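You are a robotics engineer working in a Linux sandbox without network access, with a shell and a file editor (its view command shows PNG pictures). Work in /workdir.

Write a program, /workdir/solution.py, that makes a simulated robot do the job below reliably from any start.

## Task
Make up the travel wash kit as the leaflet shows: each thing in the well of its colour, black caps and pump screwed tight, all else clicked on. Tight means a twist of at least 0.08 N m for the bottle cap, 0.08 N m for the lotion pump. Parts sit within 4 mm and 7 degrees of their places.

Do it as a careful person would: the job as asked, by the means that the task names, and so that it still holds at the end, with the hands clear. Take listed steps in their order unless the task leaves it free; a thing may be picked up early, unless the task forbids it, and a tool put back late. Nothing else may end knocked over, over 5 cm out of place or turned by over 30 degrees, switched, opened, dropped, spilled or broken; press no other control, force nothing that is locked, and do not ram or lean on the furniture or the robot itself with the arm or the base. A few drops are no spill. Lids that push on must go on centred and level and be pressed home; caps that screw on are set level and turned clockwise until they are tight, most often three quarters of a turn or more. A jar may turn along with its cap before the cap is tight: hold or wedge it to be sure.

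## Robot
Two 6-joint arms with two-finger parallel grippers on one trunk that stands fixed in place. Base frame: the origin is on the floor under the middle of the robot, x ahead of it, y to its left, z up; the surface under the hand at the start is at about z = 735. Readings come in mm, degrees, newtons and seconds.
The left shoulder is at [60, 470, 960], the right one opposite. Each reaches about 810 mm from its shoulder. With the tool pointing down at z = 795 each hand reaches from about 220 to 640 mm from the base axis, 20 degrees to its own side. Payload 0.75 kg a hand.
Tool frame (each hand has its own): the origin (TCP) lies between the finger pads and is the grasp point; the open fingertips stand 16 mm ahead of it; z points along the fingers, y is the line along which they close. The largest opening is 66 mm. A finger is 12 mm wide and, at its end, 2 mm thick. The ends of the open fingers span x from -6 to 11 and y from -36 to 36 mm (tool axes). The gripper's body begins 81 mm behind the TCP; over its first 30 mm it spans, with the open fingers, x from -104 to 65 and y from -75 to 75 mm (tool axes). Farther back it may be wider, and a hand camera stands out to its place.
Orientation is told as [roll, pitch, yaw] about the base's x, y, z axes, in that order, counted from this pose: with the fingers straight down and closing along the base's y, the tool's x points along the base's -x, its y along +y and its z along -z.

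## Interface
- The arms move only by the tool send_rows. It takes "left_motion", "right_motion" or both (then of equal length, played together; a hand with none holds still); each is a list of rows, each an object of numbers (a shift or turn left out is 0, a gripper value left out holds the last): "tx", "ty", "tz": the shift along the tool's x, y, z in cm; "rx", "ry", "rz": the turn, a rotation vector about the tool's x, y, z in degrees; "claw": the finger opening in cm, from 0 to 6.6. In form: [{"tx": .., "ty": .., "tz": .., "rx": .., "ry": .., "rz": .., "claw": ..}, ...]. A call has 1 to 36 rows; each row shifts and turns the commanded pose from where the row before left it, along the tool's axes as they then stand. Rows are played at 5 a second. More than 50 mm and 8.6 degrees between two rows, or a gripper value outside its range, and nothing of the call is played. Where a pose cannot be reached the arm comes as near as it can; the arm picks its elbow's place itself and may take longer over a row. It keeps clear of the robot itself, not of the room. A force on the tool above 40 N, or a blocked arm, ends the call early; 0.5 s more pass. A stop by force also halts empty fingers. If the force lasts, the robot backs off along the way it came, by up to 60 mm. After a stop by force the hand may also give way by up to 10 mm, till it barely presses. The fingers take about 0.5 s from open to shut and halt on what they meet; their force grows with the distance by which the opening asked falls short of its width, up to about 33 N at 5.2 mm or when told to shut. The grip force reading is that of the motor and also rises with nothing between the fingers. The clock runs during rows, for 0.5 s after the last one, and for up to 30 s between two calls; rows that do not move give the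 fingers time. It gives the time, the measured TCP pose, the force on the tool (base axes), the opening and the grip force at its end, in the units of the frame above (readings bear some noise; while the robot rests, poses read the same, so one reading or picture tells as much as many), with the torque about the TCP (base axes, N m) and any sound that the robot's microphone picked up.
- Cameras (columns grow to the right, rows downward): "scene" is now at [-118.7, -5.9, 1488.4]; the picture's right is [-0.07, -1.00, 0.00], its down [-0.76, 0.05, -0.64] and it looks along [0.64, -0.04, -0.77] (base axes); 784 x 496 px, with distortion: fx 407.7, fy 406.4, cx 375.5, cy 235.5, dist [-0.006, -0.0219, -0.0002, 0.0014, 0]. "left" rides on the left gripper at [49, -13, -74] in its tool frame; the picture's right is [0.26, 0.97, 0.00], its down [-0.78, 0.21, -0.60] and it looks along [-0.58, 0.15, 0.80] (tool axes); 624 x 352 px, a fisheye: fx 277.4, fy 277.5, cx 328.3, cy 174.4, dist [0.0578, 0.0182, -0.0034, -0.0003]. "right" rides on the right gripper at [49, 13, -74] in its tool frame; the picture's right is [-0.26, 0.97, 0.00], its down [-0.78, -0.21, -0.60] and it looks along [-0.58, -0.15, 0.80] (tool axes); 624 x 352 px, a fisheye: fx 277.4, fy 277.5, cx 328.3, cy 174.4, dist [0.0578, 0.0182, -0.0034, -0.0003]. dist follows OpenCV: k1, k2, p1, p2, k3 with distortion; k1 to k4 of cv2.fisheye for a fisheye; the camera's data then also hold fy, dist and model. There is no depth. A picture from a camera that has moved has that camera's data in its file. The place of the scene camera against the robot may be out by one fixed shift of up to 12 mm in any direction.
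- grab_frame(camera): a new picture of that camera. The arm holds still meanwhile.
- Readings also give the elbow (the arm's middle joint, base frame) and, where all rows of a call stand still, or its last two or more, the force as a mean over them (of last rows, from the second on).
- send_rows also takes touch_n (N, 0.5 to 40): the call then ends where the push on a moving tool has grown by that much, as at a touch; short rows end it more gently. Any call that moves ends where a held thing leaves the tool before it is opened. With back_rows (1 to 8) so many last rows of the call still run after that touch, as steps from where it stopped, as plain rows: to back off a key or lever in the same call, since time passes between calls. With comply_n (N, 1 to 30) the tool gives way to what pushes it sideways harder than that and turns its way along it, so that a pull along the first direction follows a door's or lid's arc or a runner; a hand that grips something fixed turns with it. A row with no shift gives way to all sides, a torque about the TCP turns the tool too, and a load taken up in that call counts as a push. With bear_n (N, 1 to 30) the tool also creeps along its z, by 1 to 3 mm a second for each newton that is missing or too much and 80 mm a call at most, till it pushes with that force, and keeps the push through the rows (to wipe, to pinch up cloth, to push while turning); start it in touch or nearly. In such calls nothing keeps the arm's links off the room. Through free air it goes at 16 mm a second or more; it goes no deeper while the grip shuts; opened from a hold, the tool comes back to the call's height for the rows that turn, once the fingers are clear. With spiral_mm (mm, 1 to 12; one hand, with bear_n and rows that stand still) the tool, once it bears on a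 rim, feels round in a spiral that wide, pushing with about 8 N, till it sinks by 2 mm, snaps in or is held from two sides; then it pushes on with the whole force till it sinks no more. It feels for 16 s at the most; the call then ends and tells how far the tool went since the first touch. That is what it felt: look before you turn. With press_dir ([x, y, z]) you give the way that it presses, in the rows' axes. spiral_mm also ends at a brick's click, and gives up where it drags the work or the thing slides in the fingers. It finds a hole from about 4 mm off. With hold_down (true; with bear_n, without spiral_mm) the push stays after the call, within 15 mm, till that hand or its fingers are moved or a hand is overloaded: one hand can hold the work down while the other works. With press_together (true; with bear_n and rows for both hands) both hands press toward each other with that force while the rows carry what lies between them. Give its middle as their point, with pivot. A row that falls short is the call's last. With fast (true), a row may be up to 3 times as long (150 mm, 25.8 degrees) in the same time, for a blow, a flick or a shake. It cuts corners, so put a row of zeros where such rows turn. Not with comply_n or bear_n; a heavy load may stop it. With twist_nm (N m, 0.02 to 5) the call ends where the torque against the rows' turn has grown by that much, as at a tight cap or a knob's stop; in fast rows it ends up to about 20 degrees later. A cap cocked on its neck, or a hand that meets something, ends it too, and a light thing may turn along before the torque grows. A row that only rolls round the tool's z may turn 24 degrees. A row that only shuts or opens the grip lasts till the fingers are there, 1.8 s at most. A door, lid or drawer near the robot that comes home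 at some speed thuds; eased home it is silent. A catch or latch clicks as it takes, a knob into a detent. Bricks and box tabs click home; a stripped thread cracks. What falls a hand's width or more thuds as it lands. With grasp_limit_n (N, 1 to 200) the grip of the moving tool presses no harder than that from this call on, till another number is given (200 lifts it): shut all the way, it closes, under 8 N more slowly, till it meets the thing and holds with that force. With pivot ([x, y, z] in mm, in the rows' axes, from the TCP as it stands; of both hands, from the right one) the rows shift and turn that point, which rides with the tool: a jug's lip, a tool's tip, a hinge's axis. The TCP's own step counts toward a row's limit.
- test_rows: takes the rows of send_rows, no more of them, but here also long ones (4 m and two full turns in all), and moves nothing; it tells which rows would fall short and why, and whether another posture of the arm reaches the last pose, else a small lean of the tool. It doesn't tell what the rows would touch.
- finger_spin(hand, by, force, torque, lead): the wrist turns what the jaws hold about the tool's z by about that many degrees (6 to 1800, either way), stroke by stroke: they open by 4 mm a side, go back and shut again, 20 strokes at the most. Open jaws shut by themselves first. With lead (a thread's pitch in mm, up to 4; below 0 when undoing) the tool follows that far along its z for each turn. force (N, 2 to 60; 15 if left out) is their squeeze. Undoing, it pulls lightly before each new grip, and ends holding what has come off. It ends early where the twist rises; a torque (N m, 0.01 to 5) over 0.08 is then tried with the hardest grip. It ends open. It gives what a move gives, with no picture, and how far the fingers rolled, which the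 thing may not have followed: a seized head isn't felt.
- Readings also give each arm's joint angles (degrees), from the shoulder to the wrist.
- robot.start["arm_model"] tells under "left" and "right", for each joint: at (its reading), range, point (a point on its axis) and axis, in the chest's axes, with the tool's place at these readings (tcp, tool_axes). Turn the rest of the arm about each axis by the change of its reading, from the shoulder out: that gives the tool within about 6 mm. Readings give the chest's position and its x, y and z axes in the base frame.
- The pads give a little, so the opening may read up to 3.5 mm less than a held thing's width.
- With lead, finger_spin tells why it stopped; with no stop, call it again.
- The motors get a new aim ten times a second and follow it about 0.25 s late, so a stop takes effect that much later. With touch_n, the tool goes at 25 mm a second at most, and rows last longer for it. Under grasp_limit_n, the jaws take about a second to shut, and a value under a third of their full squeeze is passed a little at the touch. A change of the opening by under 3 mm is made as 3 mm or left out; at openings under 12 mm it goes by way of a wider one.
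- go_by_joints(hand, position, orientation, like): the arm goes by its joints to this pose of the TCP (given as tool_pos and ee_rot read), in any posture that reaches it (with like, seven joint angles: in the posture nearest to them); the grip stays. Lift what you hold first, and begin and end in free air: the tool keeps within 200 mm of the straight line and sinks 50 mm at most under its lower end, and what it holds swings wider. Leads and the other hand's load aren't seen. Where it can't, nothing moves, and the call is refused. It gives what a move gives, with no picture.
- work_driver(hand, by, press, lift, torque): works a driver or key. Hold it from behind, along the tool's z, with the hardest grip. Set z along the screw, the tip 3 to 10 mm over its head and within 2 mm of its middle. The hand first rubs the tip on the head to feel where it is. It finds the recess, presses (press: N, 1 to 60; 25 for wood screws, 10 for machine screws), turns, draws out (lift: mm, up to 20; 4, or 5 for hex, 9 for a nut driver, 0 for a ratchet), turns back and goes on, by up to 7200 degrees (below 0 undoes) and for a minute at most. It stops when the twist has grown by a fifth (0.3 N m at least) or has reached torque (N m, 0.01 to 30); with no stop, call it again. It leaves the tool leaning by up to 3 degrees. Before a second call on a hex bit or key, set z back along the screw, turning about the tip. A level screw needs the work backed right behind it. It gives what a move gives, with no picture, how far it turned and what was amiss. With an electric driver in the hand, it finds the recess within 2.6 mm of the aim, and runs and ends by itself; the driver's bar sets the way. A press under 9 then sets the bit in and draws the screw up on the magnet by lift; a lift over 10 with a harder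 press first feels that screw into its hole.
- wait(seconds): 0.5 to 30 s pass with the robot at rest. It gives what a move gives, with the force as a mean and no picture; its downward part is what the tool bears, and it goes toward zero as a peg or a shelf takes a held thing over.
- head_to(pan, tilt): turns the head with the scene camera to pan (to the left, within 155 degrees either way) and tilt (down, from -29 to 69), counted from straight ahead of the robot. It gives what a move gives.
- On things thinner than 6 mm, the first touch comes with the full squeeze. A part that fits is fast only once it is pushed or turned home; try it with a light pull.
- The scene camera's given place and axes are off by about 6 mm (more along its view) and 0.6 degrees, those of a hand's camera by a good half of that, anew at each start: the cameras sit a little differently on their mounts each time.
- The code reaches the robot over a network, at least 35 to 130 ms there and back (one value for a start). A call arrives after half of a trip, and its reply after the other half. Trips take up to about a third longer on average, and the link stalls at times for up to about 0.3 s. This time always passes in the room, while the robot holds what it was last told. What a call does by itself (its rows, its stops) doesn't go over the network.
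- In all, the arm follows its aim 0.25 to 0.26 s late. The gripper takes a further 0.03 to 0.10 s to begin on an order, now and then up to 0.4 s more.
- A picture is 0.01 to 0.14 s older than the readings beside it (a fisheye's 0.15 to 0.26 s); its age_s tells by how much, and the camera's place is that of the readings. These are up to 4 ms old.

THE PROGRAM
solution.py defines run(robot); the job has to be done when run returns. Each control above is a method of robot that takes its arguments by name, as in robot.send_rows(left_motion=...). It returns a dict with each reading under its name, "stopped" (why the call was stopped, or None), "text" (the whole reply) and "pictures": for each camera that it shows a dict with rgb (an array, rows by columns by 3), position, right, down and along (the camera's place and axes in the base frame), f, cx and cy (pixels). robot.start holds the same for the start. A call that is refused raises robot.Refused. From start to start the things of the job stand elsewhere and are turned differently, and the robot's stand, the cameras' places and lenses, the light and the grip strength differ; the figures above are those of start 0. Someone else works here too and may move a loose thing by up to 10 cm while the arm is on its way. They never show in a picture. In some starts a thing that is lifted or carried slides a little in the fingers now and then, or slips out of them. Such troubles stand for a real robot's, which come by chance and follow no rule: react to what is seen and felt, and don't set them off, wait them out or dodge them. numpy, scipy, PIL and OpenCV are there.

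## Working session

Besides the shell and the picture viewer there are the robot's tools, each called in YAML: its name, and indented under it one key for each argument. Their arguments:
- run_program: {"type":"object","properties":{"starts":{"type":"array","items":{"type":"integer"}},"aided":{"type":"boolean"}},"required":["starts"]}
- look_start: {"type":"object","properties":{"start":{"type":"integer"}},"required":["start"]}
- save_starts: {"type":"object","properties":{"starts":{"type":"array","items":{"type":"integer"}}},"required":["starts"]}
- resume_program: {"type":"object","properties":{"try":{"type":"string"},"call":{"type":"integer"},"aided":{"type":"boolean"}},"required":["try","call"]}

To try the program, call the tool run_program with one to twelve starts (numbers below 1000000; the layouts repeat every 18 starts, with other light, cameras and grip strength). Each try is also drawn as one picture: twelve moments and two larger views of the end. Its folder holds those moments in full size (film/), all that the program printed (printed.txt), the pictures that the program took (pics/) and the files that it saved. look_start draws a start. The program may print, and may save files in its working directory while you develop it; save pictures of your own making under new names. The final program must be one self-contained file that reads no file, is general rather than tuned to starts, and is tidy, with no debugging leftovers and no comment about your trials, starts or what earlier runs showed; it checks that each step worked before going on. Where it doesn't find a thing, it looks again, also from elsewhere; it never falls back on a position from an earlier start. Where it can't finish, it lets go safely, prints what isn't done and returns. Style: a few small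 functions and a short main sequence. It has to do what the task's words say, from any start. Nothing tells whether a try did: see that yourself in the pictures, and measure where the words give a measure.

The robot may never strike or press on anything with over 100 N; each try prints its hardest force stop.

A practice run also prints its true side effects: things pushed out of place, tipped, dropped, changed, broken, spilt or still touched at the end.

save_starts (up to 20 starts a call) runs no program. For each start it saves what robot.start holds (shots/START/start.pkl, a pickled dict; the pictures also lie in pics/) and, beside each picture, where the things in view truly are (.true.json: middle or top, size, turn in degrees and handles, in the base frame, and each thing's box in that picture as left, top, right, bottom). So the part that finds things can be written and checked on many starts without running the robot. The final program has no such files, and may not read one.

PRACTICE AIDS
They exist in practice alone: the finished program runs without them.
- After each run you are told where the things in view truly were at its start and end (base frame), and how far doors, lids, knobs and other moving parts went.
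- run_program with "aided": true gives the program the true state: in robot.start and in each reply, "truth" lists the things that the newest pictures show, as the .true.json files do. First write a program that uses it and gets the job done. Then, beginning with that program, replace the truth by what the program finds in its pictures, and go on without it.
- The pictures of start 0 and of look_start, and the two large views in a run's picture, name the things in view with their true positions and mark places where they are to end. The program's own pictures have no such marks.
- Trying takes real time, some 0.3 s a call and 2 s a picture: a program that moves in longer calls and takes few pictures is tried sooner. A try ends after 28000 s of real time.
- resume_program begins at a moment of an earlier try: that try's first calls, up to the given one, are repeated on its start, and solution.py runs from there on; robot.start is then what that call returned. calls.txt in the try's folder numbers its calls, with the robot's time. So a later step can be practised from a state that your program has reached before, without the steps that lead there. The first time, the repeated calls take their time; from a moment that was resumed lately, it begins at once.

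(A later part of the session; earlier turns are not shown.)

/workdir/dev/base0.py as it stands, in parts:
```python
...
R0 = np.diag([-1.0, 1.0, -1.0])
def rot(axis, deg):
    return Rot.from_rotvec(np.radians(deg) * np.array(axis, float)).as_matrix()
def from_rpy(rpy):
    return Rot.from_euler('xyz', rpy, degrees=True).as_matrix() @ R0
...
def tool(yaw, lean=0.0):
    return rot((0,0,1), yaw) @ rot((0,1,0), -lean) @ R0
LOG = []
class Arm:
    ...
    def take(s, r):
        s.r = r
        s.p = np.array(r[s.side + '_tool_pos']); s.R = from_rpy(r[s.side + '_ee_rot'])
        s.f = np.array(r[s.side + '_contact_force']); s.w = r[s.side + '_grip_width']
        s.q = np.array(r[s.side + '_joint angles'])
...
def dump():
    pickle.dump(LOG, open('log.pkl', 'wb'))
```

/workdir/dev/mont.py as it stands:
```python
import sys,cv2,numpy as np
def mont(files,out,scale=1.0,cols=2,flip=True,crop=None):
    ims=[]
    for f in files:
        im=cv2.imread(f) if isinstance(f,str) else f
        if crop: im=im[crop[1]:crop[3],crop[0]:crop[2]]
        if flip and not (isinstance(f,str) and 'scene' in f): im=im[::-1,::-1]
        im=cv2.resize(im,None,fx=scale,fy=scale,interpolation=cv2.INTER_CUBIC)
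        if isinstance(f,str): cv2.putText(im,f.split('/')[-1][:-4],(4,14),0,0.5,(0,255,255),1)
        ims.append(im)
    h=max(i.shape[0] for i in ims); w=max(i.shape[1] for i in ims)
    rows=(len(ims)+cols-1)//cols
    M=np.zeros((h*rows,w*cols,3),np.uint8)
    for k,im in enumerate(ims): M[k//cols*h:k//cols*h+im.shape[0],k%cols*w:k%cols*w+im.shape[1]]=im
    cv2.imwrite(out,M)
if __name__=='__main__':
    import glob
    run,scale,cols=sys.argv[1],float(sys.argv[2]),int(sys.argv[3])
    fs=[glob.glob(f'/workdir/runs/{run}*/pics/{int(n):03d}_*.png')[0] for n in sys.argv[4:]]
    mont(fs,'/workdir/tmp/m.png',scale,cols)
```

View /workdir/tmp/m1.png

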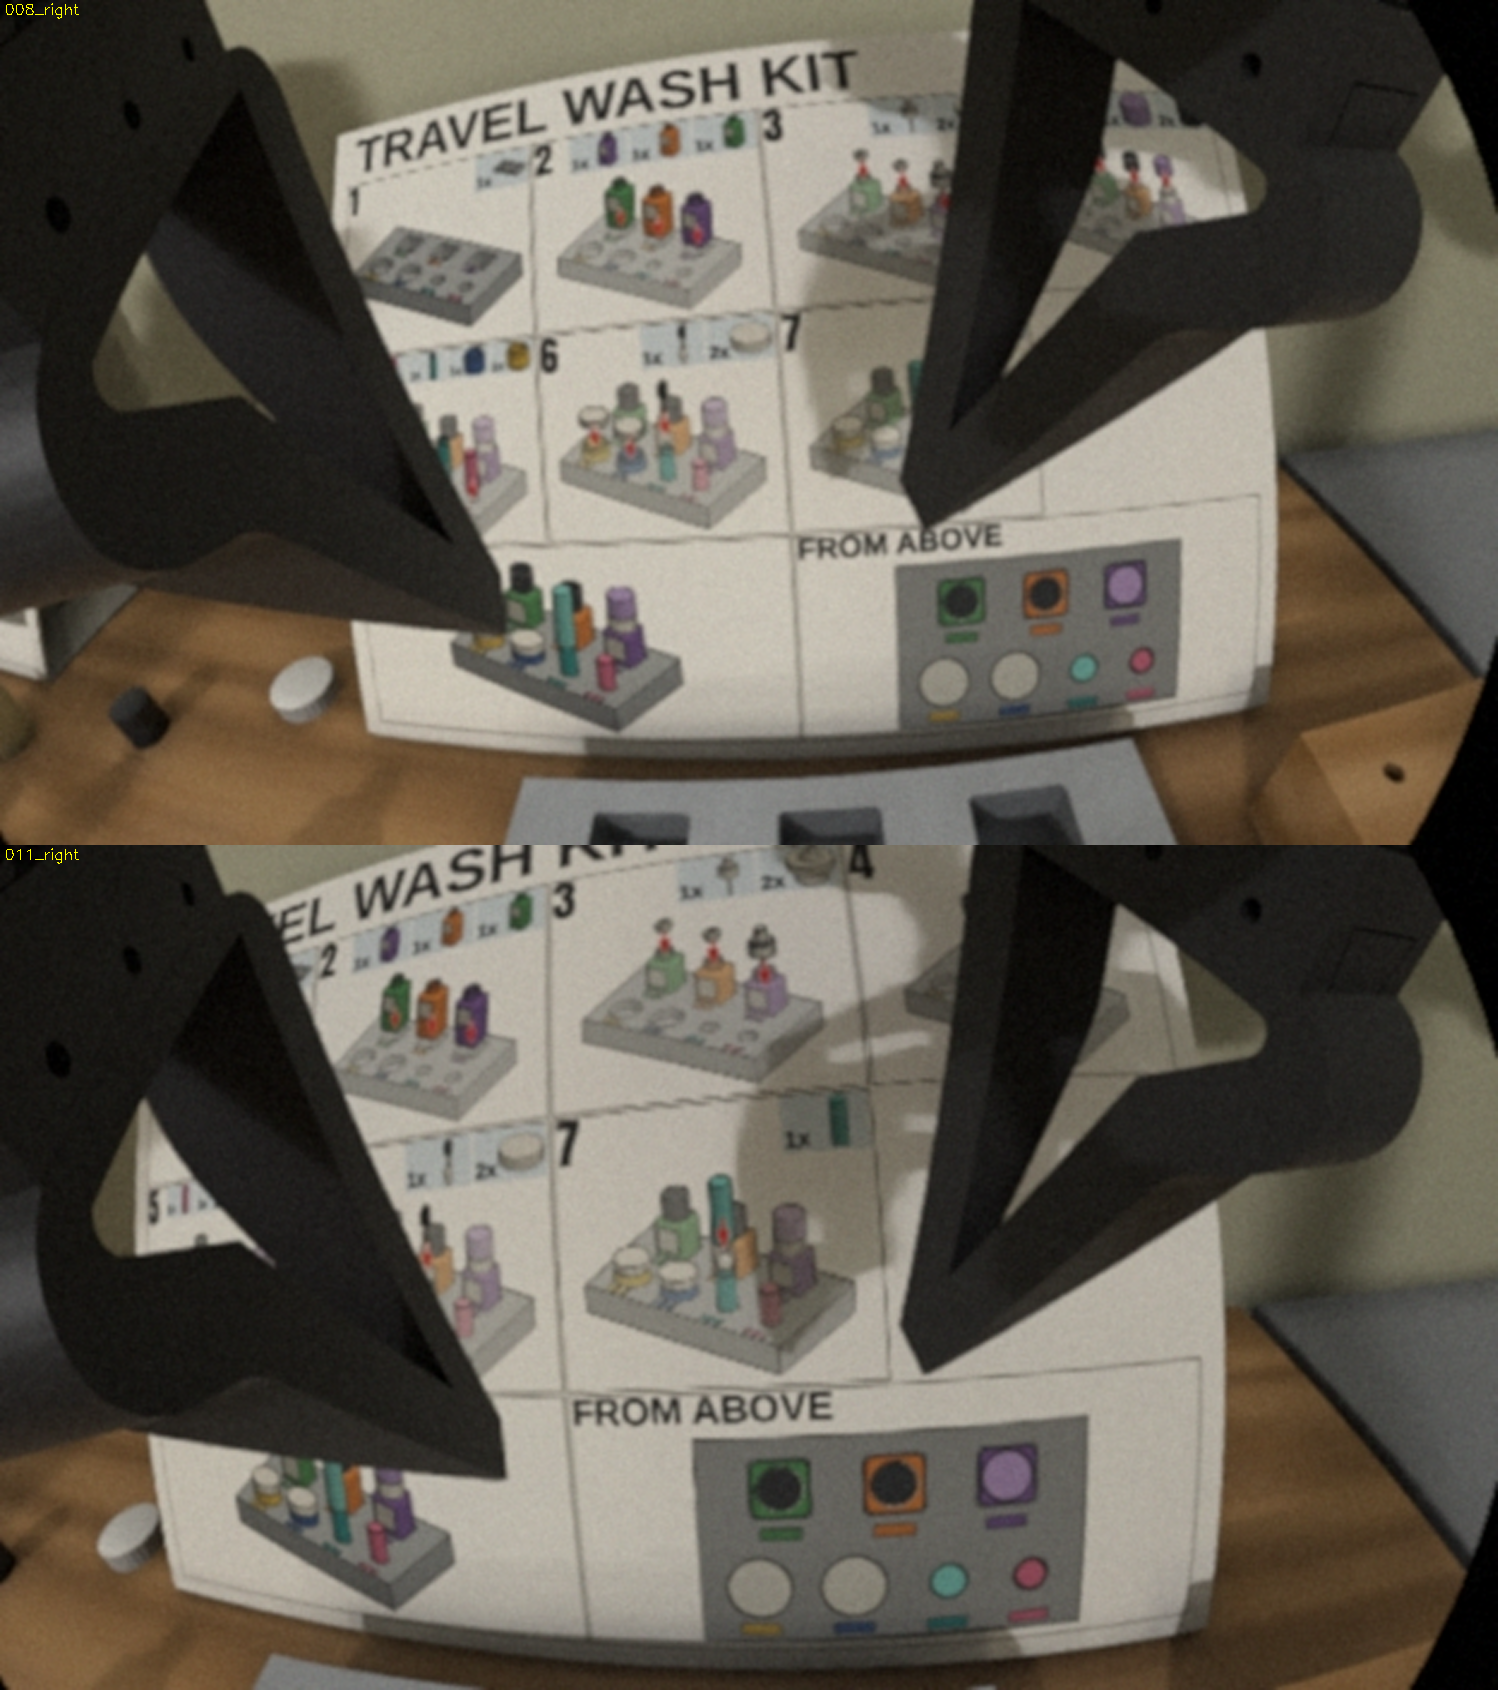

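View /workdir/tmp/m2.png

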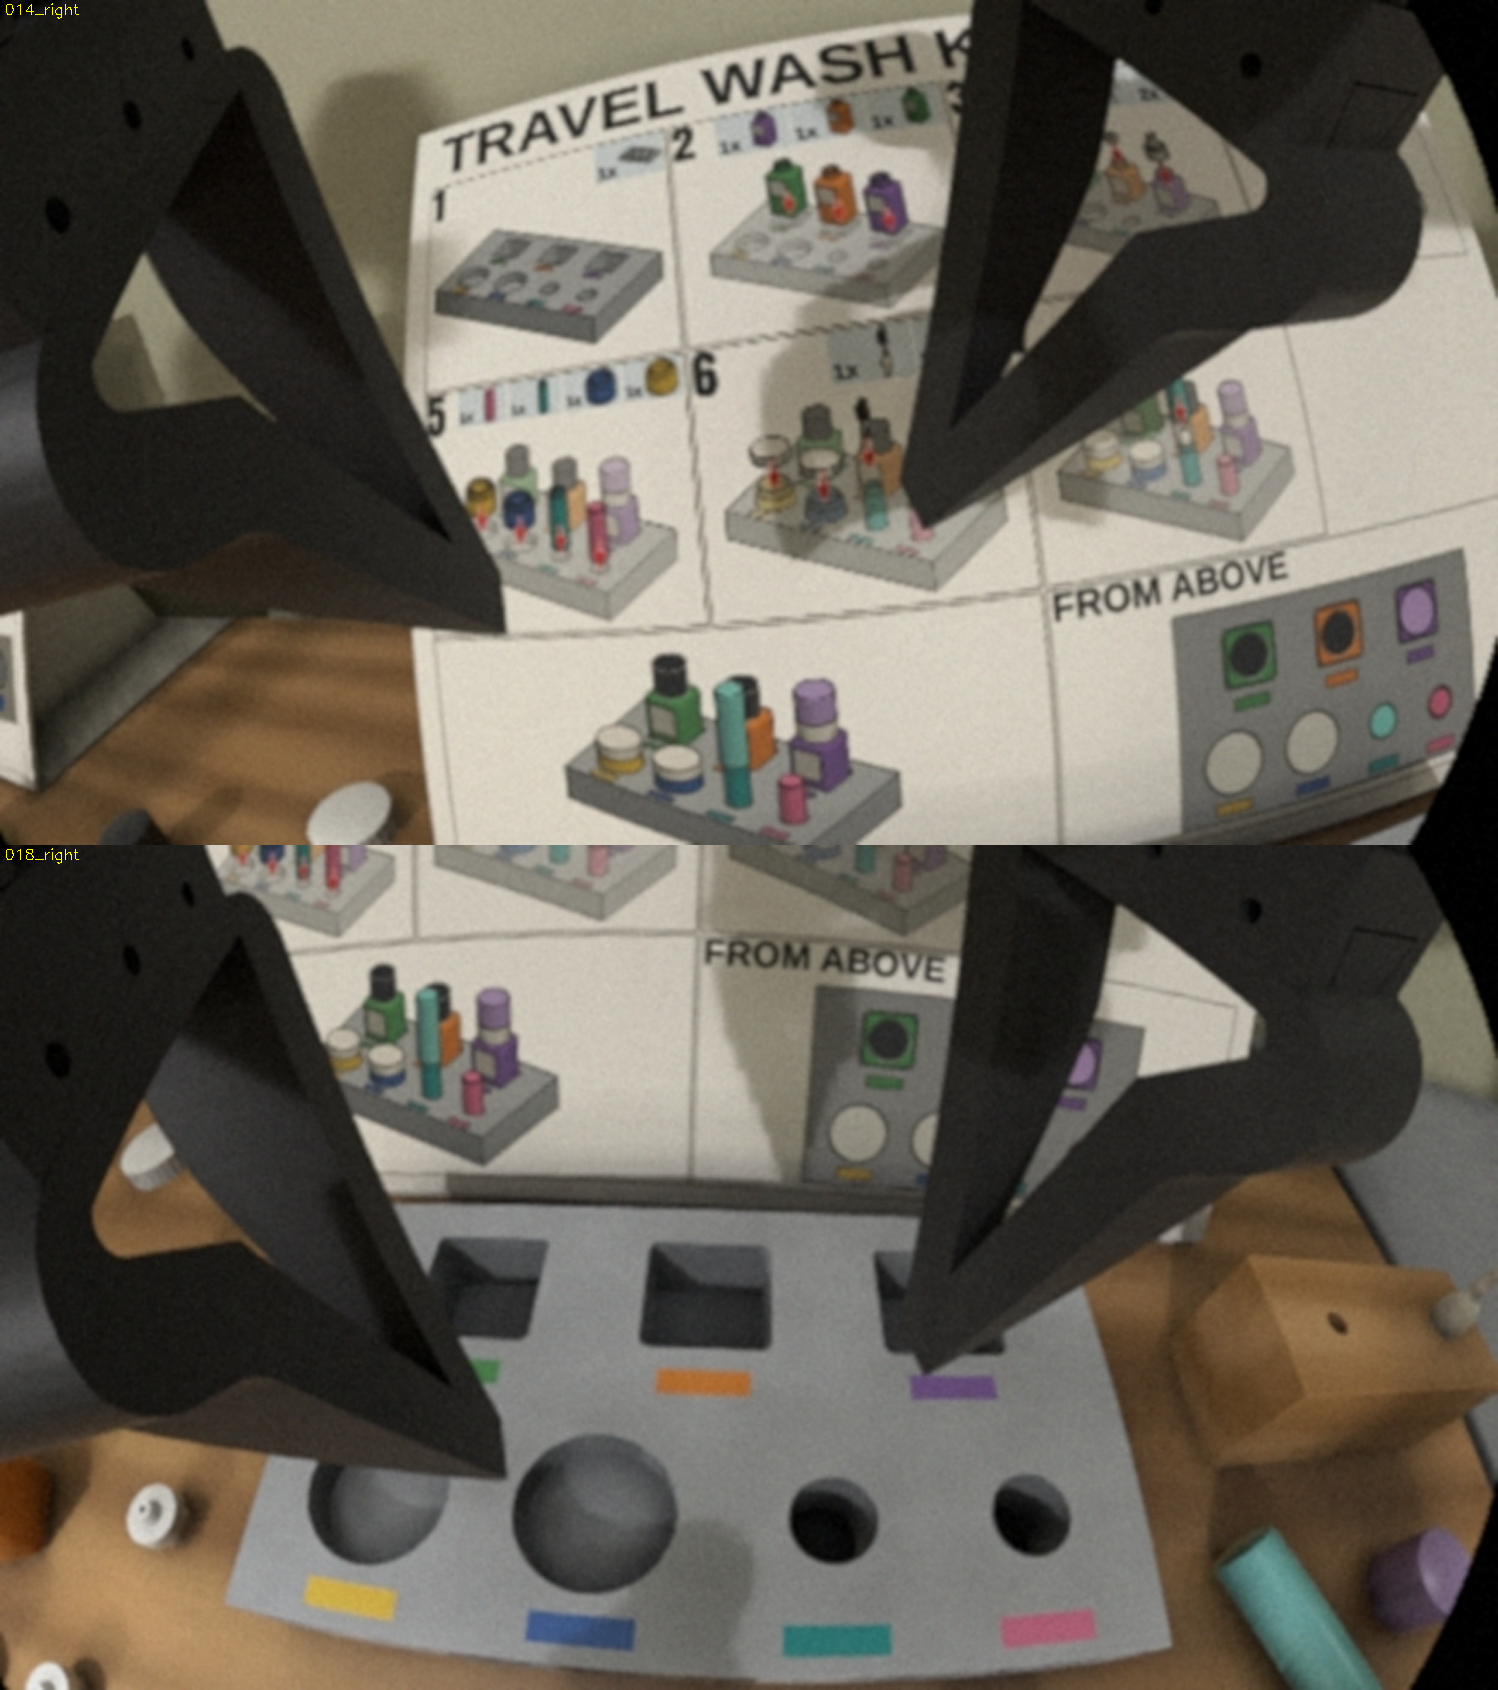

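View /workdir/tmp/m.png

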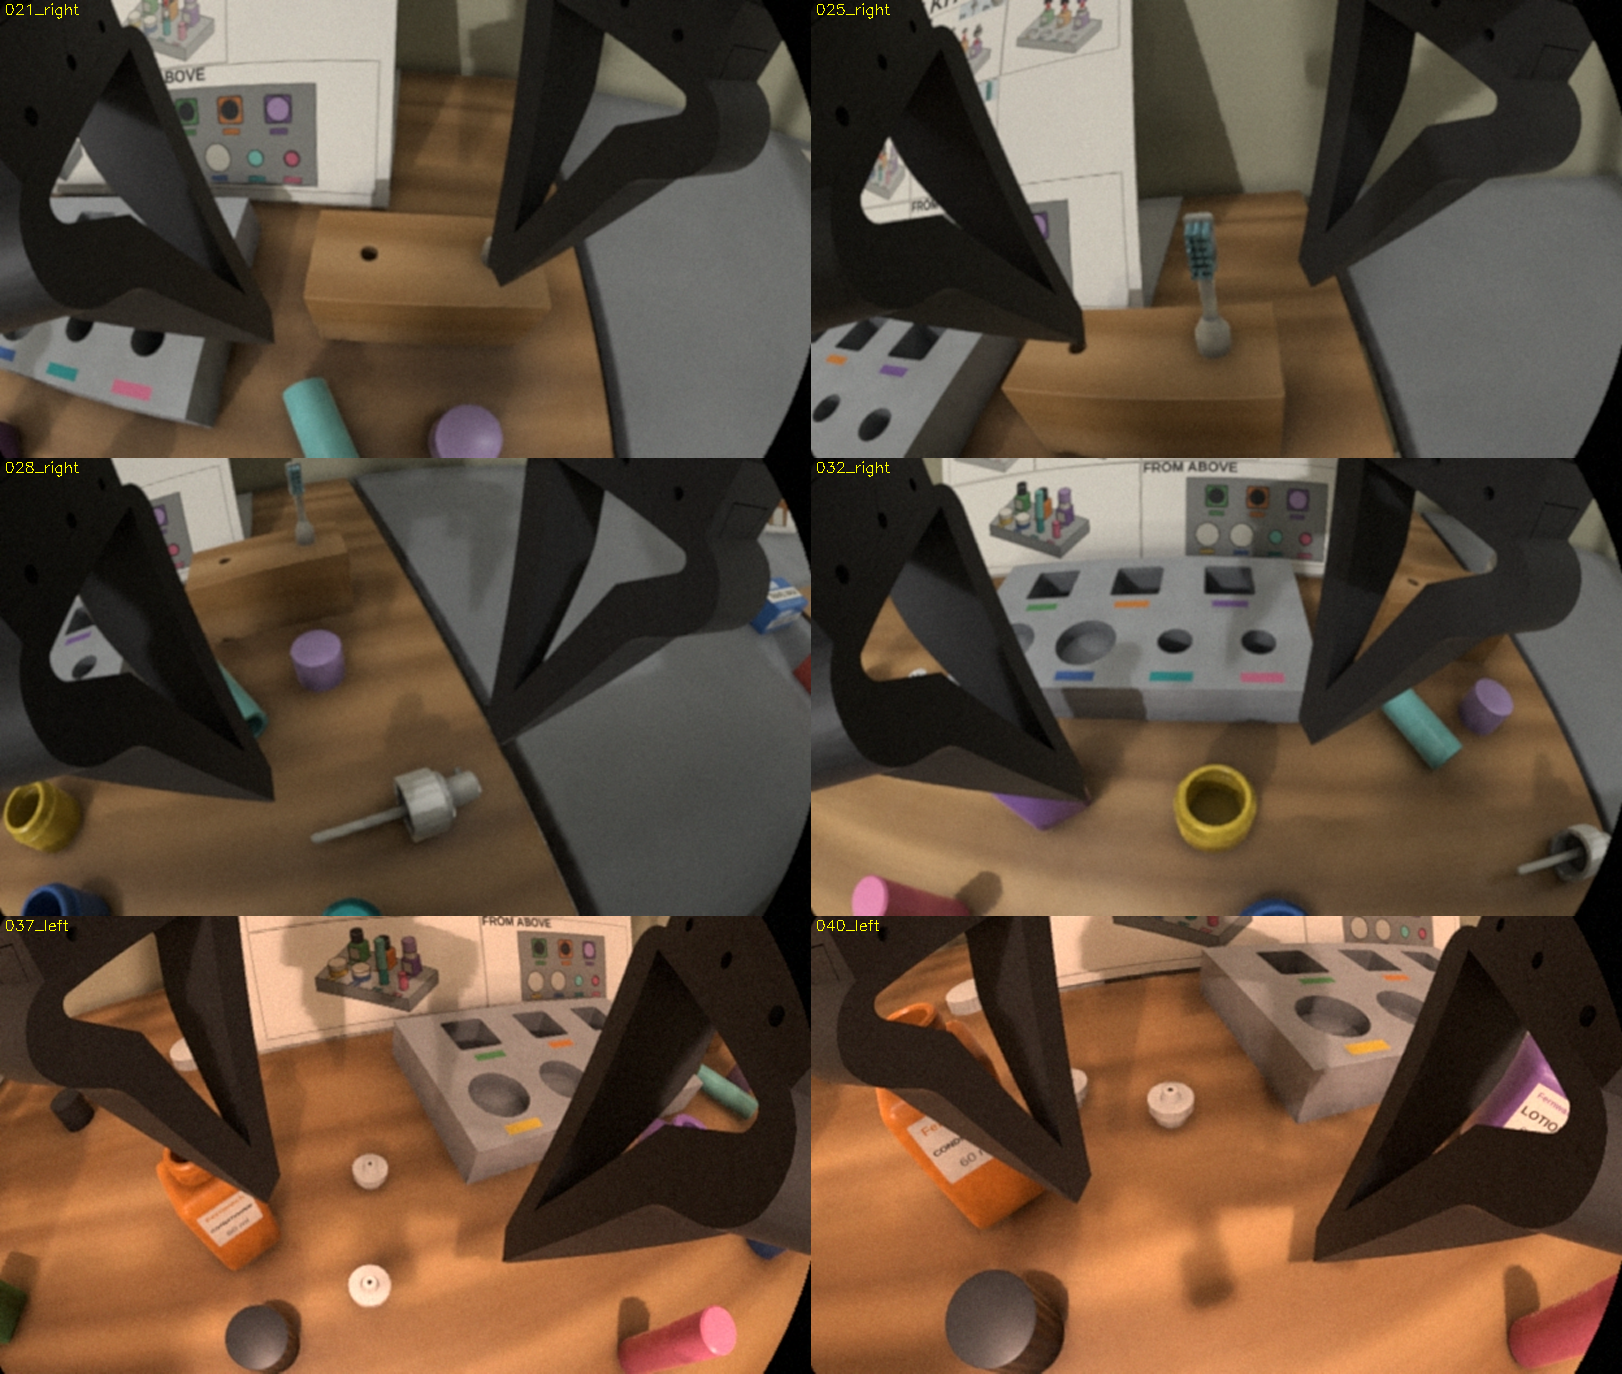

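```bash
cd /workdir
cat > dev/kin0.py <<'E'
SIGN = {'left': np.array([-1, 1, 1, -1, 1, -1.]), 'right': np.ones(6)}
SH = {'left': np.array([60., 470, 960]), 'right': np.array([60., -470, 960])}
UP, FORE, HAND, BEND = 305.94, 300., 200., 11.31
X, Y, Z = np.eye(3)
def fk(side, q, full=False):
    R1 = rot(Z, q[0]); e = SH[side] + R1 @ rot(Y, q[1] + BEND) @ Z * UP
    R3 = R1 @ rot(Y, q[1] + q[2]); w = e + R3[:, 2] * FORE
    R4 = R3 @ rot(Z, q[3]); R = R4 @ rot(Y, q[4]) @ rot(Z, q[5]); p = w + R[:, 2] * HAND
    if full:
        return p, R, np.array([SH[side], SH[side], e, w, w, w]), np.array([Z, R1[:, 1], R1[:, 1], R3[:, 2], R4[:, 1], R[:, 2]])
    return p, R
def ik(side, p, R, near=None):
    w = p - R[:, 2] * HAND - SH[side]; a = np.degrees(np.arctan2(w[1], w[0])); d = np.linalg.norm(w)
    if d >= UP + FORE: return None
    el = np.degrees(np.arccos(w[2] / d))
    s = el - np.degrees(np.arccos((UP**2 + d*d - FORE**2) / (2 * UP * d))) - BEND
    f = el + np.degrees(np.arccos((FORE**2 + d*d - UP**2) / (2 * FORE * d)))
    M = (rot(Z, a) @ rot(Y, f)).T @ R
    out = []
    for sg in (1, -1):
        out.append(np.array([a, s, f - s, np.degrees(np.arctan2(sg * M[1, 2], sg * M[0, 2])), sg * np.degrees(np.arccos(np.clip(M[2, 2], -1, 1))), np.degrees(np.arctan2(sg * M[2, 1], -sg * M[2, 0]))]))
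    return min(out, key=lambda q: abs(q[3] - (0 if near is None else near[3])))
def joints(side, r):
    return np.delete(np.array(r[side + '_joint angles']), 2) * SIGN[side]
E
cat > dev/e2.py <<'E'
def run(robot):
    A = {s: Arm(robot, s) for s in ('left', 'right')}
    T = {t['name']: t for t in robot.start['truth']}
    c = np.array(T['wash kit caddy']['centre'])
    rng = np.random.default_rng(int(abs(c[0] * 7 + c[1])))
    LOG.append(('start', robot.start))
    def go(a, p, R, tag, still=3):
        rows = a.rows(p, R) + [{}] * still
        r = robot.send_rows(**{a.side + '_motion': rows}); a.take(r)
        LOG.append(('move', dict(side=a.side, tag=tag, cp=a.cp.copy(), cR=a.cR.copy(), r={k: v for k, v in r.items() if k not in ('text', 'truth')})))
        if r['stopped']: print(tag, r['stopped'])
    def park(a):
        sg = 1 if a.side == 'left' else -1
        go(a, (280, sg * 400, 1020), tool(-sg * 20), 'park')
    for a in A.values(): park(a)
    LOG.append(('scene', robot.grab_frame(camera='scene')))
    for side, a in A.items():
        n = 0
        while n < 16:
            p = c + rng.uniform([-130, -130, 115], [20, 130, 200])
            az = np.degrees(np.arctan2(*(p - SH[side])[[1, 0]]))
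            toward = np.degrees(np.arctan2(c[1] - p[1], c[0] - p[0] + 90))
            R = rot(Z, az + rng.uniform(-25, 25)) @ rot(Y, -rng.uniform(0, 40)) @ R0
            R = R @ rot(Z, rng.uniform(-60, 60))
            q = ik(side, p, R)
            if q is None or q[2] < 35 or q[4] < 15: continue
            cam = p + R @ [49, 0, -74]; al = R @ [-.58, .15 if side == 'left' else -.15, .8]
            v = c + [0, 0, 16] - cam
            if v @ al / np.linalg.norm(v) < np.cos(np.radians(22)): continue
            if (p + R @ [65, 0, -81])[2] < 880: continue
            n += 1
            go(a, p, R, 'view')
            LOG.append(('pic', robot.grab_frame(camera=side)))
        go(a, (380, 100 * (1 if side == 'left' else -1), 900), tool(-45 if side == 'left' else 45, 15), 'mid')
        q = ik(side, a.cp, a.cR)
        for dq in [.5] * 8 + [-.5] * 10 + [.15] * 3 + [2.5] + [.1] * 6:
            q = q + dq * np.array([1, 1, -1, 1, 1, 1])
            go(a, *fk(side, q), 'step', still=1)
        park(a)
    dump()
E
cat dev/base0.py dev/kin0.py dev/e2.py > solution.py
```

```text
(no output)
```

run_program:
  starts: [0,1,2,5]
  aided: true

```text
start 0: the program ran to its end; ended at 155 s after 127 calls; force stops 0; side effects: none; picture: runs/004_start0/film.png
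truly, at the start (base frame, mm): wash kit caddy middle [459.0, -71.0, 751.0], turned -89.0 degrees; shampoo bottle middle [376.0, 338.0, 774.0], turned 157.0 degrees; conditioner bottle middle [396.0, 172.0, 774.0], turned -65.0 degrees; lotion bottle middle [341.0, -44.0, 774.0], turned -143.0 degrees; day cream pot middle [336.0, -131.0, 750.0], turned 9.0 degrees; night cream pot middle [274.0, -157.0, 750.0], turned 88.0 degrees; toothbrush handle middle [251.0, -304.0, 770.0], turned -58.0 degrees; lip balm middle [265.0, -1.0, 766.0], turned 93.0 degrees; bottle nozzle middle [348.0, 114.0, 743.0], turned -118.0 degrees; bottle cap middle [531.0, 309.0, 747.0], turned 20.0 degrees; bottle nozzle middle [411.0, 96.0, 743.0], turned 122.0 degrees; bottle cap middle [335.0, 167.0, 747.0], turned -128.0 degrees; pot lid middle [296.0, 273.0, 740.0], turned 49.0 degrees; pot lid middle [575.0, 207.0, 740.0], turned 82.0 degrees; lotion pump middle [298.0, -332.0, 750.0], turned -87.0 degrees; pump cover middle [404.0, -314.0, 747.0], turned -77.0 degrees
truly, at the end (base frame, mm): wash kit caddy middle [459.0, -71.0, 751.0], turned -89.0 degrees; shampoo bottle middle [376.0, 338.0, 774.0], turned 157.0 degrees; conditioner bottle middle [396.0, 172.0, 774.0], turned -65.0 degrees; lotion bottle middle [341.0, -44.0, 774.0], turned -143.0 degrees; day cream pot middle [336.0, -131.0, 750.0], turned 9.0 degrees; night cream pot middle [274.0, -157.0, 750.0], turned 88.0 degrees; toothbrush handle middle [251.0, -304.0, 770.0], turned -58.0 degrees; lip balm middle [265.0, -1.0, 766.0], turned 93.0 degrees; bottle nozzle middle [348.0, 114.0, 743.0], turned -118.0 degrees; bottle cap middle [531.0, 309.0, 747.0], turned 20.0 degrees; bottle nozzle middle [411.0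, 96.0, 743.0], turned 122.0 degrees; bottle cap middle [335.0, 167.0, 747.0], turned -128.0 degrees; pot lid middle [296.0, 273.0, 740.0], turned 49.0 degrees; pot lid middle [575.0, 207.0, 740.0], turned 82.0 degrees; lotion pump middle [298.0, -332.0, 750.0], turned -87.0 degrees; pump cover middle [404.0, -314.0, 747.0], turned -77.0 degrees

start 1: the program ran to its end; ended at 150 s after 127 calls; force stops 0; side effects: none; picture: runs/004_start1/film.png
truly, at the start (base frame, mm): wash kit caddy middle [511.0, -44.0, 751.0], turned -90.0 degrees; shampoo bottle middle [504.0, 317.0, 774.0], turned 142.0 degrees; conditioner bottle middle [349.0, 48.0, 774.0], turned -59.0 degrees; lotion bottle middle [363.0, 168.0, 774.0], turned -29.0 degrees; day cream pot middle [402.0, -312.0, 750.0], turned -11.0 degrees; night cream pot middle [484.0, 119.0, 750.0], turned 162.0 degrees; toothbrush handle middle [413.0, -99.0, 770.0], turned -157.0 degrees; lip balm middle [334.0, -184.0, 766.0], turned 27.0 degrees; bottle nozzle middle [454.0, 276.0, 743.0], turned 176.0 degrees; bottle cap middle [515.0, 207.0, 747.0], turned 149.0 degrees; bottle nozzle middle [603.0, 334.0, 743.0], turned 97.0 degrees; bottle cap middle [456.0, 191.0, 747.0], turned 60.0 degrees; pot lid middle [433.0, 334.0, 740.0], turned 174.0 degrees; pot lid middle [362.0, 307.0, 740.0], turned 32.0 degrees; lotion pump middle [509.0, -219.0, 750.0], turned -143.0 degrees; pump cover middle [343.0, -109.0, 747.0], turned 18.0 degrees
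truly, at the end (base frame, mm): wash kit caddy middle [511.0, -44.0, 751.0], turned -90.0 degrees; shampoo bottle middle [504.0, 317.0, 774.0], turned 142.0 degrees; conditioner bottle middle [349.0, 48.0, 774.0], turned -59.0 degrees; lotion bottle middle [363.0, 168.0, 774.0], turned -29.0 degrees; day cream pot middle [402.0, -312.0, 750.0], turned -11.0 degrees; night cream pot middle [484.0, 119.0, 750.0], turned 162.0 degrees; toothbrush handle middle [413.0, -99.0, 770.0], turned -157.0 degrees; lip balm middle [334.0, -184.0, 766.0], turned 27.0 degrees; bottle nozzle middle [454.0, 276.0, 743.0], turned 176.0 degrees; bottle cap middle [515.0, 207.0, 747.0], turned 149.0 degrees; bottle nozzle middle [603.0, 334.0, 743.0], turned 97.0 degrees; bottle cap middle [456.0, 191.0, 747.0], turned 60.0 degrees; pot lid middle [433.0, 334.0, 740.0], turned 174.0 degrees; pot lid middle [362.0, 307.0, 740.0], turned 32.0 degrees; lotion pump middle [509.0, -219.0, 750.0], turned -143.0 degrees; pump cover middle [343.0, -109.0, 747.0], turned 18.0 degrees

start 2: the program ran to its end; ended at 156 s after 127 calls; force stops 0; side effects: none; picture: runs/004_start2/film.png
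truly, at the start (base frame, mm): wash kit caddy middle [450.0, -102.0, 751.0], turned -89.0 degrees; shampoo bottle middle [560.0, 261.0, 774.0], turned -63.0 degrees; conditioner bottle middle [363.0, 165.0, 774.0], turned 5.0 degrees; lotion bottle middle [443.0, 236.0, 774.0], turned 88.0 degrees; day cream pot middle [288.0, -186.0, 750.0], turned -110.0 degrees; night cream pot middle [274.0, 211.0, 750.0], turned -142.0 degrees; toothbrush handle middle [352.0, -375.0, 770.0], turned -75.0 degrees; lip balm middle [501.0, -248.0, 766.0], turned -170.0 degrees; bottle nozzle middle [400.0, 40.0, 743.0], turned -90.0 degrees; bottle cap middle [287.0, -56.0, 747.0], turned 0.0 degrees; bottle nozzle middle [364.0, 270.0, 743.0], turned -172.0 degrees; bottle cap middle [294.0, 148.0, 747.0], turned 175.0 degrees; pot lid middle [338.0, 34.0, 740.0], turned 156.0 degrees; pot lid middle [555.0, 161.0, 740.0], turned -64.0 degrees; lotion pump middle [315.0, -296.0, 750.0], turned -132.0 degrees; pump cover middle [494.0, -409.0, 747.0], turned -6.0 degrees
truly, at the end (base frame, mm): wash kit caddy middle [450.0, -102.0, 751.0], turned -89.0 degrees; shampoo bottle middle [560.0, 261.0, 774.0], turned -63.0 degrees; conditioner bottle middle [363.0, 165.0, 774.0], turned 5.0 degrees; lotion bottle middle [443.0, 236.0, 774.0], turned 88.0 degrees; day cream pot middle [288.0, -186.0, 750.0], turned -110.0 degrees; night cream pot middle [274.0, 211.0, 750.0], turned -142.0 degrees; toothbrush handle middle [352.0, -375.0, 770.0], turned -75.0 degrees; lip balm middle [501.0, -248.0, 766.0], turned -170.0 degrees; bottle nozzle middle [400.0, 40.0, 743.0], turned -90.0 degrees; bottle cap middle [287.0, -56.0, 747.0], turned 0.0 degrees; bottle nozzle middle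 [364.0, 270.0, 743.0], turned -172.0 degrees; bottle cap middle [294.0, 148.0, 747.0], turned 175.0 degrees; pot lid middle [338.0, 34.0, 740.0], turned 156.0 degrees; pot lid middle [555.0, 161.0, 740.0], turned -64.0 degrees; lotion pump middle [315.0, -296.0, 750.0], turned -132.0 degrees; pump cover middle [494.0, -409.0, 747.0], turned -6.0 degrees

start 5: the program ran to its end; ended at 159 s after 127 calls; force stops 0; side effects: none; picture: runs/004_start5/film.png
truly, at the start (base frame, mm): wash kit caddy middle [502.0, 42.0, 751.0], turned -91.0 degrees; shampoo bottle middle [487.0, 232.0, 774.0], turned -165.0 degrees; conditioner bottle middle [542.0, 296.0, 774.0], turned -58.0 degrees; lotion bottle middle [307.0, 297.0, 774.0], turned -65.0 degrees; day cream pot middle [394.0, -113.0, 750.0], turned 116.0 degrees; night cream pot middle [347.0, -246.0, 750.0], turned 59.0 degrees; toothbrush handle middle [310.0, 73.0, 770.0], turned 63.0 degrees; lip balm middle [318.0, -324.0, 766.0], turned -74.0 degrees; bottle nozzle middle [389.0, 138.0, 743.0], turned 52.0 degrees; bottle cap middle [311.0, -106.0, 747.0], turned -50.0 degrees; bottle nozzle middle [401.0, 245.0, 743.0], turned -107.0 degrees; bottle cap middle [701.0, 323.0, 747.0], turned -101.0 degrees; pot lid middle [400.0, 354.0, 740.0], turned -43.0 degrees; pot lid middle [299.0, 162.0, 740.0], turned 41.0 degrees; lotion pump middle [662.0, -260.0, 750.0], turned 126.0 degrees; pump cover middle [381.0, -38.0, 747.0], turned -106.0 degrees
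truly, at the end (base frame, mm): wash kit caddy middle [502.0, 42.0, 751.0], turned -91.0 degrees; shampoo bottle middle [487.0, 232.0, 774.0], turned -165.0 degrees; conditioner bottle middle [542.0, 296.0, 774.0], turned -58.0 degrees; lotion bottle middle [307.0, 297.0, 774.0], turned -65.0 degrees; day cream pot middle [394.0, -113.0, 750.0], turned 116.0 degrees; night cream pot middle [347.0, -246.0, 750.0], turned 59.0 degrees; toothbrush handle middle [310.0, 73.0, 770.0], turned 63.0 degrees; lip balm middle [318.0, -324.0, 766.0], turned -74.0 degrees; bottle nozzle middle [389.0, 138.0, 743.0], turned 52.0 degrees; bottle cap middle [311.0, -106.0, 747.0], turned -50.0 degrees; bottle nozzle middle [401.0, 245.0, 743.0], turned -107.0 degrees; bottle cap middle [701.0, 323.0, 747.0], turned -101.0 degrees; pot lid middle [400.0, 354.0, 740.0], turned -43.0 degrees; pot lid middle [299.0, 162.0, 740.0], turned 41.0 degrees; lotion pump middle [662.0, -260.0, 750.0], turned 126.0 degrees; pump cover middle [381.0, -38.0, 747.0], turned -106.0 degrees
```

```bash
cd /workdir; cat > dev/a1.py <<'E'
import sys; sys.path.insert(0,'dev')
exec(open('dev/base0.py').read()); exec(open('dev/kin0.py').read())
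np.set_printoptions(precision=2, suppress=True, linewidth=200)
for st in sys.argv[1:2]:
    LOG=pickle.load(open(f'runs/004_start{st}/log.pkl','rb'))
    prev={}
    for k,d in LOG:
        if k!='move' or d['side']!='right': continue
        s=d['side']; r=d['r']
        q=joints(s,r); p,R,O,Ax=fk(s,q,True)
        pm=np.array(r[s+'_tool_pos']); Rm=from_rpy(r[s+'_ee_rot'])
        qc=ik(s,d['cp'],d['cR'],q)
        F=np.array(r[s+'_contact_force']); M=np.array(r[s+'_moment'])
        tau=np.cross(Ax,(p-O)/1000)@F+Ax@M
        dq=q-prev.get(s,q); prev[s]=q
        print(d['tag'][:4],'fk',np.round(pm-p,1),'dq',np.round(dq,1),'e',q-qc,'tau',tau)
E
python3 dev/a1.py 0
```

```text
park fk [-0.3  0.1  0.4] dq [0. 0. 0. 0. 0. 0.] e [-0.25  0.49 -0.08  0.4  -0.31 -0.25] tau [ 0.16 -0.03 -3.06  0.16 -2.13  0.07]
view fk [-0.5 -0.3 -0.3] dq [ 36.3  38.9 -20.1 -14.7 -37.9  -5.3] e [-0.63 -0.86  0.31  0.14  0.48 -0.26] tau [-0.41  0.58  3.43  0.29  2.23  0.1 ]
view fk [-0.5 -0.3  0.3] dq [-13.8  -6.5  25.3  54.1 -26.7 -48.8] e [ 0.05  1.08 -0.64 -0.98  0.72  1.05] tau [-0.02  0.43 -3.08  0.21 -1.05 -0.04]
view fk [ 0.  -0.1  0.5] dq [ 10.6  12.7 -34.  -41.1  43.1  25.9] e [ 0.09 -0.69  0.62 -0.37 -0.5   0.36] tau [-0.11  0.83  3.51  0.09  1.91  0.02]
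view fk [-0.7 -0.1 -0. ] dq [ -6.    5.1 -16.4   1.9  13.  -47.2] e [ 0.29 -0.51  0.1  -0.43 -0.04  0.58] tau [-0.24  1.01  3.85 -0.17  2.37  0.02]
view fk [-0.1  0.1  0.8] dq [ -0.1 -21.   42.3  -7.8 -36.9  99.7] e [-0.09  1.18 -0.45 -0.21  0.54 -0.12] tau [-0.34  0.06 -3.61 -0.14 -1.87  0.05]
view fk [-0.8  0.2 -0. ] dq [ -1.8  12.3 -26.3   3.4  24.6 -57.5] e [-0.   -0.6   0.21 -0.16 -0.02  0.36] tau [0.15 1.1  3.93 0.2  2.05 0.02]
view fk [-0.3  0.   0.5] dq [  7.2  25.5 -35.2   3.3  17.8  62.1] e [-0.2   0.12 -0.95 -0.44  0.71 -0.43] tau [-0.47  0.83  2.74 -0.25  2.04 -0.04]
view fk [-0.4 -0.   1. ] dq [  9.2  -9.9  13.3   0.6 -13.3  31.2] e [-0.2   2.13 -0.39 -0.2   0.38 -0.27] tau [ 0.01 -0.64 -4.46  0.04 -3.16 -0.04]
view fk [-0.3 -0.4  0.8] dq [ -13.    -4.8   15.4    3.7   -5.8 -117.9] e [ 0.07  2.08 -0.91 -0.02  0.88 -0.04] tau [ 0.22 -0.23 -3.96  0.1  -2.55 -0.02]
view fk [-0.1 -0.4  0.4] dq [ -1.2 -22.   32.4  25.9 -34.7  68.5] e [-0.14  1.44 -0.82 -0.23  0.93  0.08] tau [-0.89  0.92 -2.54  0.05 -1.34 -0.03]
view fk [-0.5 -0.4  0.2] dq [ -4.5  10.  -13.6 -31.4  24.2 -44.7] e [-0.18 -0.5  -0.1   0.41  0.41 -0.17] tau [-0.5   0.67  3.61 -0.03  1.85  0.08]
view fk [-0.4  0.1  0.6] dq [ -0.7   9.7 -26.4   4.   19.9  31.1] e [ 0.27 -0.27 -0.31 -0.09  0.54 -0.11] tau [ 0.58  0.89  3.92  0.02  2.46 -0.08]
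view fk [ 0.3 -0.4  0.3] dq [  1.1  -1.8   8.2  -1.4  -2.9 -56.6] e [ 0.01  1.89 -0.75  0.03  0.51  0.22] tau [-0.16  0.18 -3.81 -0.01 -2.65  0.02]
view fk [-0.  -0.7  0. ] dq [ 12.8  18.4 -26.2  -3.8   2.5 134.2] e [-0.16 -0.29  0.16  0.15 -0.26 -0.36] tau [-0.03  1.5   4.35  0.12  3.03 -0.01]
view fk [-0.9 -0.2 -0.1] dq [-17.1 -30.7  55.   26.3 -36.7 -80.6] e [ 0.39  1.29 -0.52 -0.42  0.37  1.04] tau [ 0.04  0.66 -2.99  0.22 -1.52 -0.05]
view fk [-0.3 -0.8 -0.3] dq [  7.3   7.3 -25.4 -18.8  22.9   4.9] e [-0.1  -0.5  -0.17  0.15  0.36  0.08] tau [-0.37  1.03  3.92 -0.13  2.13  0.07]
mid fk [-0.6 -0.6  0.1] dq [ 5.7  0.7  3.1 -6.1 -4.1  8.7] e [-0.23 -0.76 -0.69  0.05  0.79 -0.36] tau [-0.57 -2.1  -1.67 -0.16 -0.19 -0.02]
step fk [ 0.  -0.2  0.8] dq [0.6 0.6 0.1 0.4 0.  0.8] e [-0.13 -0.66 -0.09 -0.05  0.29 -0.06] tau [-0.28 -0.38  1.5  -0.2   0.97 -0.07]
step fk [-0.  -0.6  0.4] dq [ 0.4  0.5 -0.1  0.6  0.2  0.2] e [-0.23 -0.66  0.31  0.05 -0.01 -0.36] tau [-0.34  0.76  3.6  -0.18  1.96 -0.05]
step fk [ 0.1 -0.2  1. ] dq [ 0.5  0.6 -0.6  0.3  0.8  0.8] e [-0.23 -0.56  0.21 -0.15  0.29 -0.06] tau [-0.33  0.79  3.74 -0.18  2.03 -0.02]
step fk [-0.  -0.2  0.9] dq [ 0.6  0.6 -0.7  0.5  0.7  0.3] e [-0.13 -0.46  0.01 -0.15  0.49 -0.26] tau [-0.32  1.19  4.18 -0.26  2.23 -0.09]
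step fk [-0.3 -0.1  0.4] dq [ 0.5  0.3 -0.4  0.3  0.4  0.8] e [-0.13 -0.66  0.11 -0.35  0.39  0.04] tau [-0.43  0.8   3.68 -0.28  2.04 -0.08]
step fk [-0.4  0.2  1.1] dq [ 0.4  0.8 -0.7  0.6  0.7  0.1] e [-0.23 -0.36 -0.09 -0.25  0.59 -0.36] tau [-0.07  0.71  3.58 -0.16  2.03 -0.07]
step fk [-0.2 -0.5  0.5] dq [ 0.6  0.3 -0.1  0.6  0.   0.9] e [-0.13 -0.56  0.31 -0.15  0.09  0.04] tau [-0.25  0.35  3.34 -0.22  2.29 -0.08]
step fk [ 0.1 -0.2  0.1] dq [ 0.7  0.7 -0.7  0.   0.3  0.6] e [ 0.07 -0.36  0.11 -0.65 -0.11  0.14] tau [ 0.04  1.3   3.93 -0.1   2.04 -0.05]
step fk [-0.7 -0.1  0.6] dq [-0.6  0.1 -0.1  0.1  0.1 -0.6] e [-0.03  0.24 -0.49 -0.05  0.49  0.04] tau [ 0.31  0.01  0.31  0.02  0.31 -0.04]
step fk [-0.  -0.4  0.8] dq [-0.2  0.   0.4 -0.6 -0.6  0. ] e [ 0.27  0.74 -0.59 -0.15  0.39  0.54] tau [ 0.42 -1.12 -2.53  0.22 -1.15  0.03]
step fk [-0.7 -0.2  0.5] dq [-0.7  0.   0.5 -0.3 -0.5 -1.1] e [ 0.07  1.24 -0.59  0.05  0.39 -0.06] tau [-0.1  -0.93 -3.86  0.04 -2.12  0.05]
step fk [-0.5 -0.2 -0. ] dq [-0.4 -0.1  0.6 -0.4 -0.5 -0.2] e [ 0.17  1.64 -0.49  0.15  0.39  0.24] tau [ 0.02  0.09 -3.75  0.13 -2.39  0.05]
step fk [-0.2 -0.1  0.6] dq [-0.5 -0.3  0.2 -0.7 -0.1 -0.7] e [ 0.17  1.84 -0.79 -0.05  0.79  0.04] tau [ 0.29  0.13 -3.67  0.19 -2.34  0.08]
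step fk [ 0.1 -0.4  0.7] dq [-0.5 -0.6  0.9 -0.4 -1.  -0.3] e [ 0.17  1.74 -0.39  0.05  0.29  0.24] tau [ 0.04 -0.35 -3.74  0.1  -2.22  0.04]
step fk [ 0.2 -0.5  0.4] dq [-0.4 -0.5  0.3 -0.6 -0.1 -0.5] e [ 0.27  1.74 -0.59 -0.05  0.69  0.24] tau [ 0.01  0.27 -3.59  0.08 -2.31  0.06]
step fk [-0.6  0.1  0.7] dq [-0.7 -0.5  0.5 -0.4 -0.7 -0.4] e [ 0.07  1.74 -0.59  0.05  0.49  0.34] tau [ 0.03  0.28 -3.47  0.1  -2.22  0.08]
step fk [-0.1 -0.4  0.4] dq [-0.3 -0.5  0.4 -0.6 -0.4 -0.6] e [ 0.27  1.74 -0.69 -0.05  0.59  0.24] tau [ 0.17  0.04 -3.51  0.09 -2.13  0.07]
step fk [-0.3 -0.3  0.8] dq [-0.5 -0.4  0.4 -0.6 -0.3 -0.1] e [ 0.27  1.84 -0.79 -0.15  0.79  0.64] tau [ 0.77  0.16 -3.55  0.27 -2.25  0.03]
step fk [-0.3 -0.2  0.8] dq [ 0.   0.   0.  -0.1  0.   0. ] e [ 0.12  1.69 -0.64 -0.4   0.64  0.49] tau [ 0.57 -0.19 -3.44  0.19 -2.01  0.05]
step fk [-0.3 -0.1  0.9] dq [0.  0.  0.1 0.4 0.  0. ] e [-0.03  1.54 -0.39 -0.15  0.49  0.34] tau [-0.34  1.91  0.57 -0.15 -0.49 -0.02]
step fk [-0.3 -0.3  0.9] dq [0.1 0.  0.  0.  0.  0. ] e [-0.08  1.39 -0.24 -0.3   0.34  0.19] tau [-0.24  1.43 -0.05 -0.13 -0.69 -0.05]
step fk [-0.4 -0.2  0.2] dq [ 2.7  0.8 -2.4  2.1  2.4  2.8] e [ 0.12 -0.31 -0.14 -0.7   0.24  0.49] tau [ 0.45  1.03  3.86  0.08  2.09 -0.03]
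step fk [ 0.  -0.1  0.8] dq [ 0.   0.1  0.   0.4  0.  -0.1] e [ 0.02 -0.31 -0.04 -0.4   0.14  0.29] tau [-0.08  0.64  3.45 -0.06  2.12 -0.02]
step fk [-0.2 -0.3  0.7] dq [ 0.   0.3 -0.6  0.2  0.6  0. ] e [-0.08 -0.11 -0.54 -0.3   0.64  0.19] tau [-0.43  0.59  3.59 -0.22  2.03 -0.03]
step fk [-0.  -0.4  0.7] dq [0.1 0.  0.  0.  0.  0. ] e [-0.08 -0.21 -0.44 -0.4   0.54  0.09] tau [-0.25  0.16  2.35 -0.15  1.54 -0.04]
step fk [-0.  -0.1  0.6] dq [0.1 0.  0.  0.  0.  0.1] e [-0.08 -0.31 -0.34 -0.5   0.44  0.09] tau [-0.41  0.36  1.93 -0.21  1.17 -0.06]
step fk [-0.1 -0.6  0.6] dq [ 0.   0.   0.   0.6  0.  -0.1] e [-0.18 -0.41 -0.24  0.    0.34 -0.11] tau [ 0.01 -0.57  1.07 -0.05  1.1  -0.03]
step fk [ 0.1 -0.6  0.7] dq [0.1 0.  0.  0.  0.  0. ] e [-0.18 -0.51 -0.14 -0.1   0.24 -0.21] tau [-0.26 -0.78  0.78 -0.16  0.99 -0.04]
park fk [-0.3 -0.   0.1] dq [-34.8 -46.5  30.7  -0.1  28.7 -10.7] e [-0.45  0.69  0.02  0.8  -0.61 -0.55] tau [ 0.36 -0.2  -2.98  0.42 -2.13  0.04]
```

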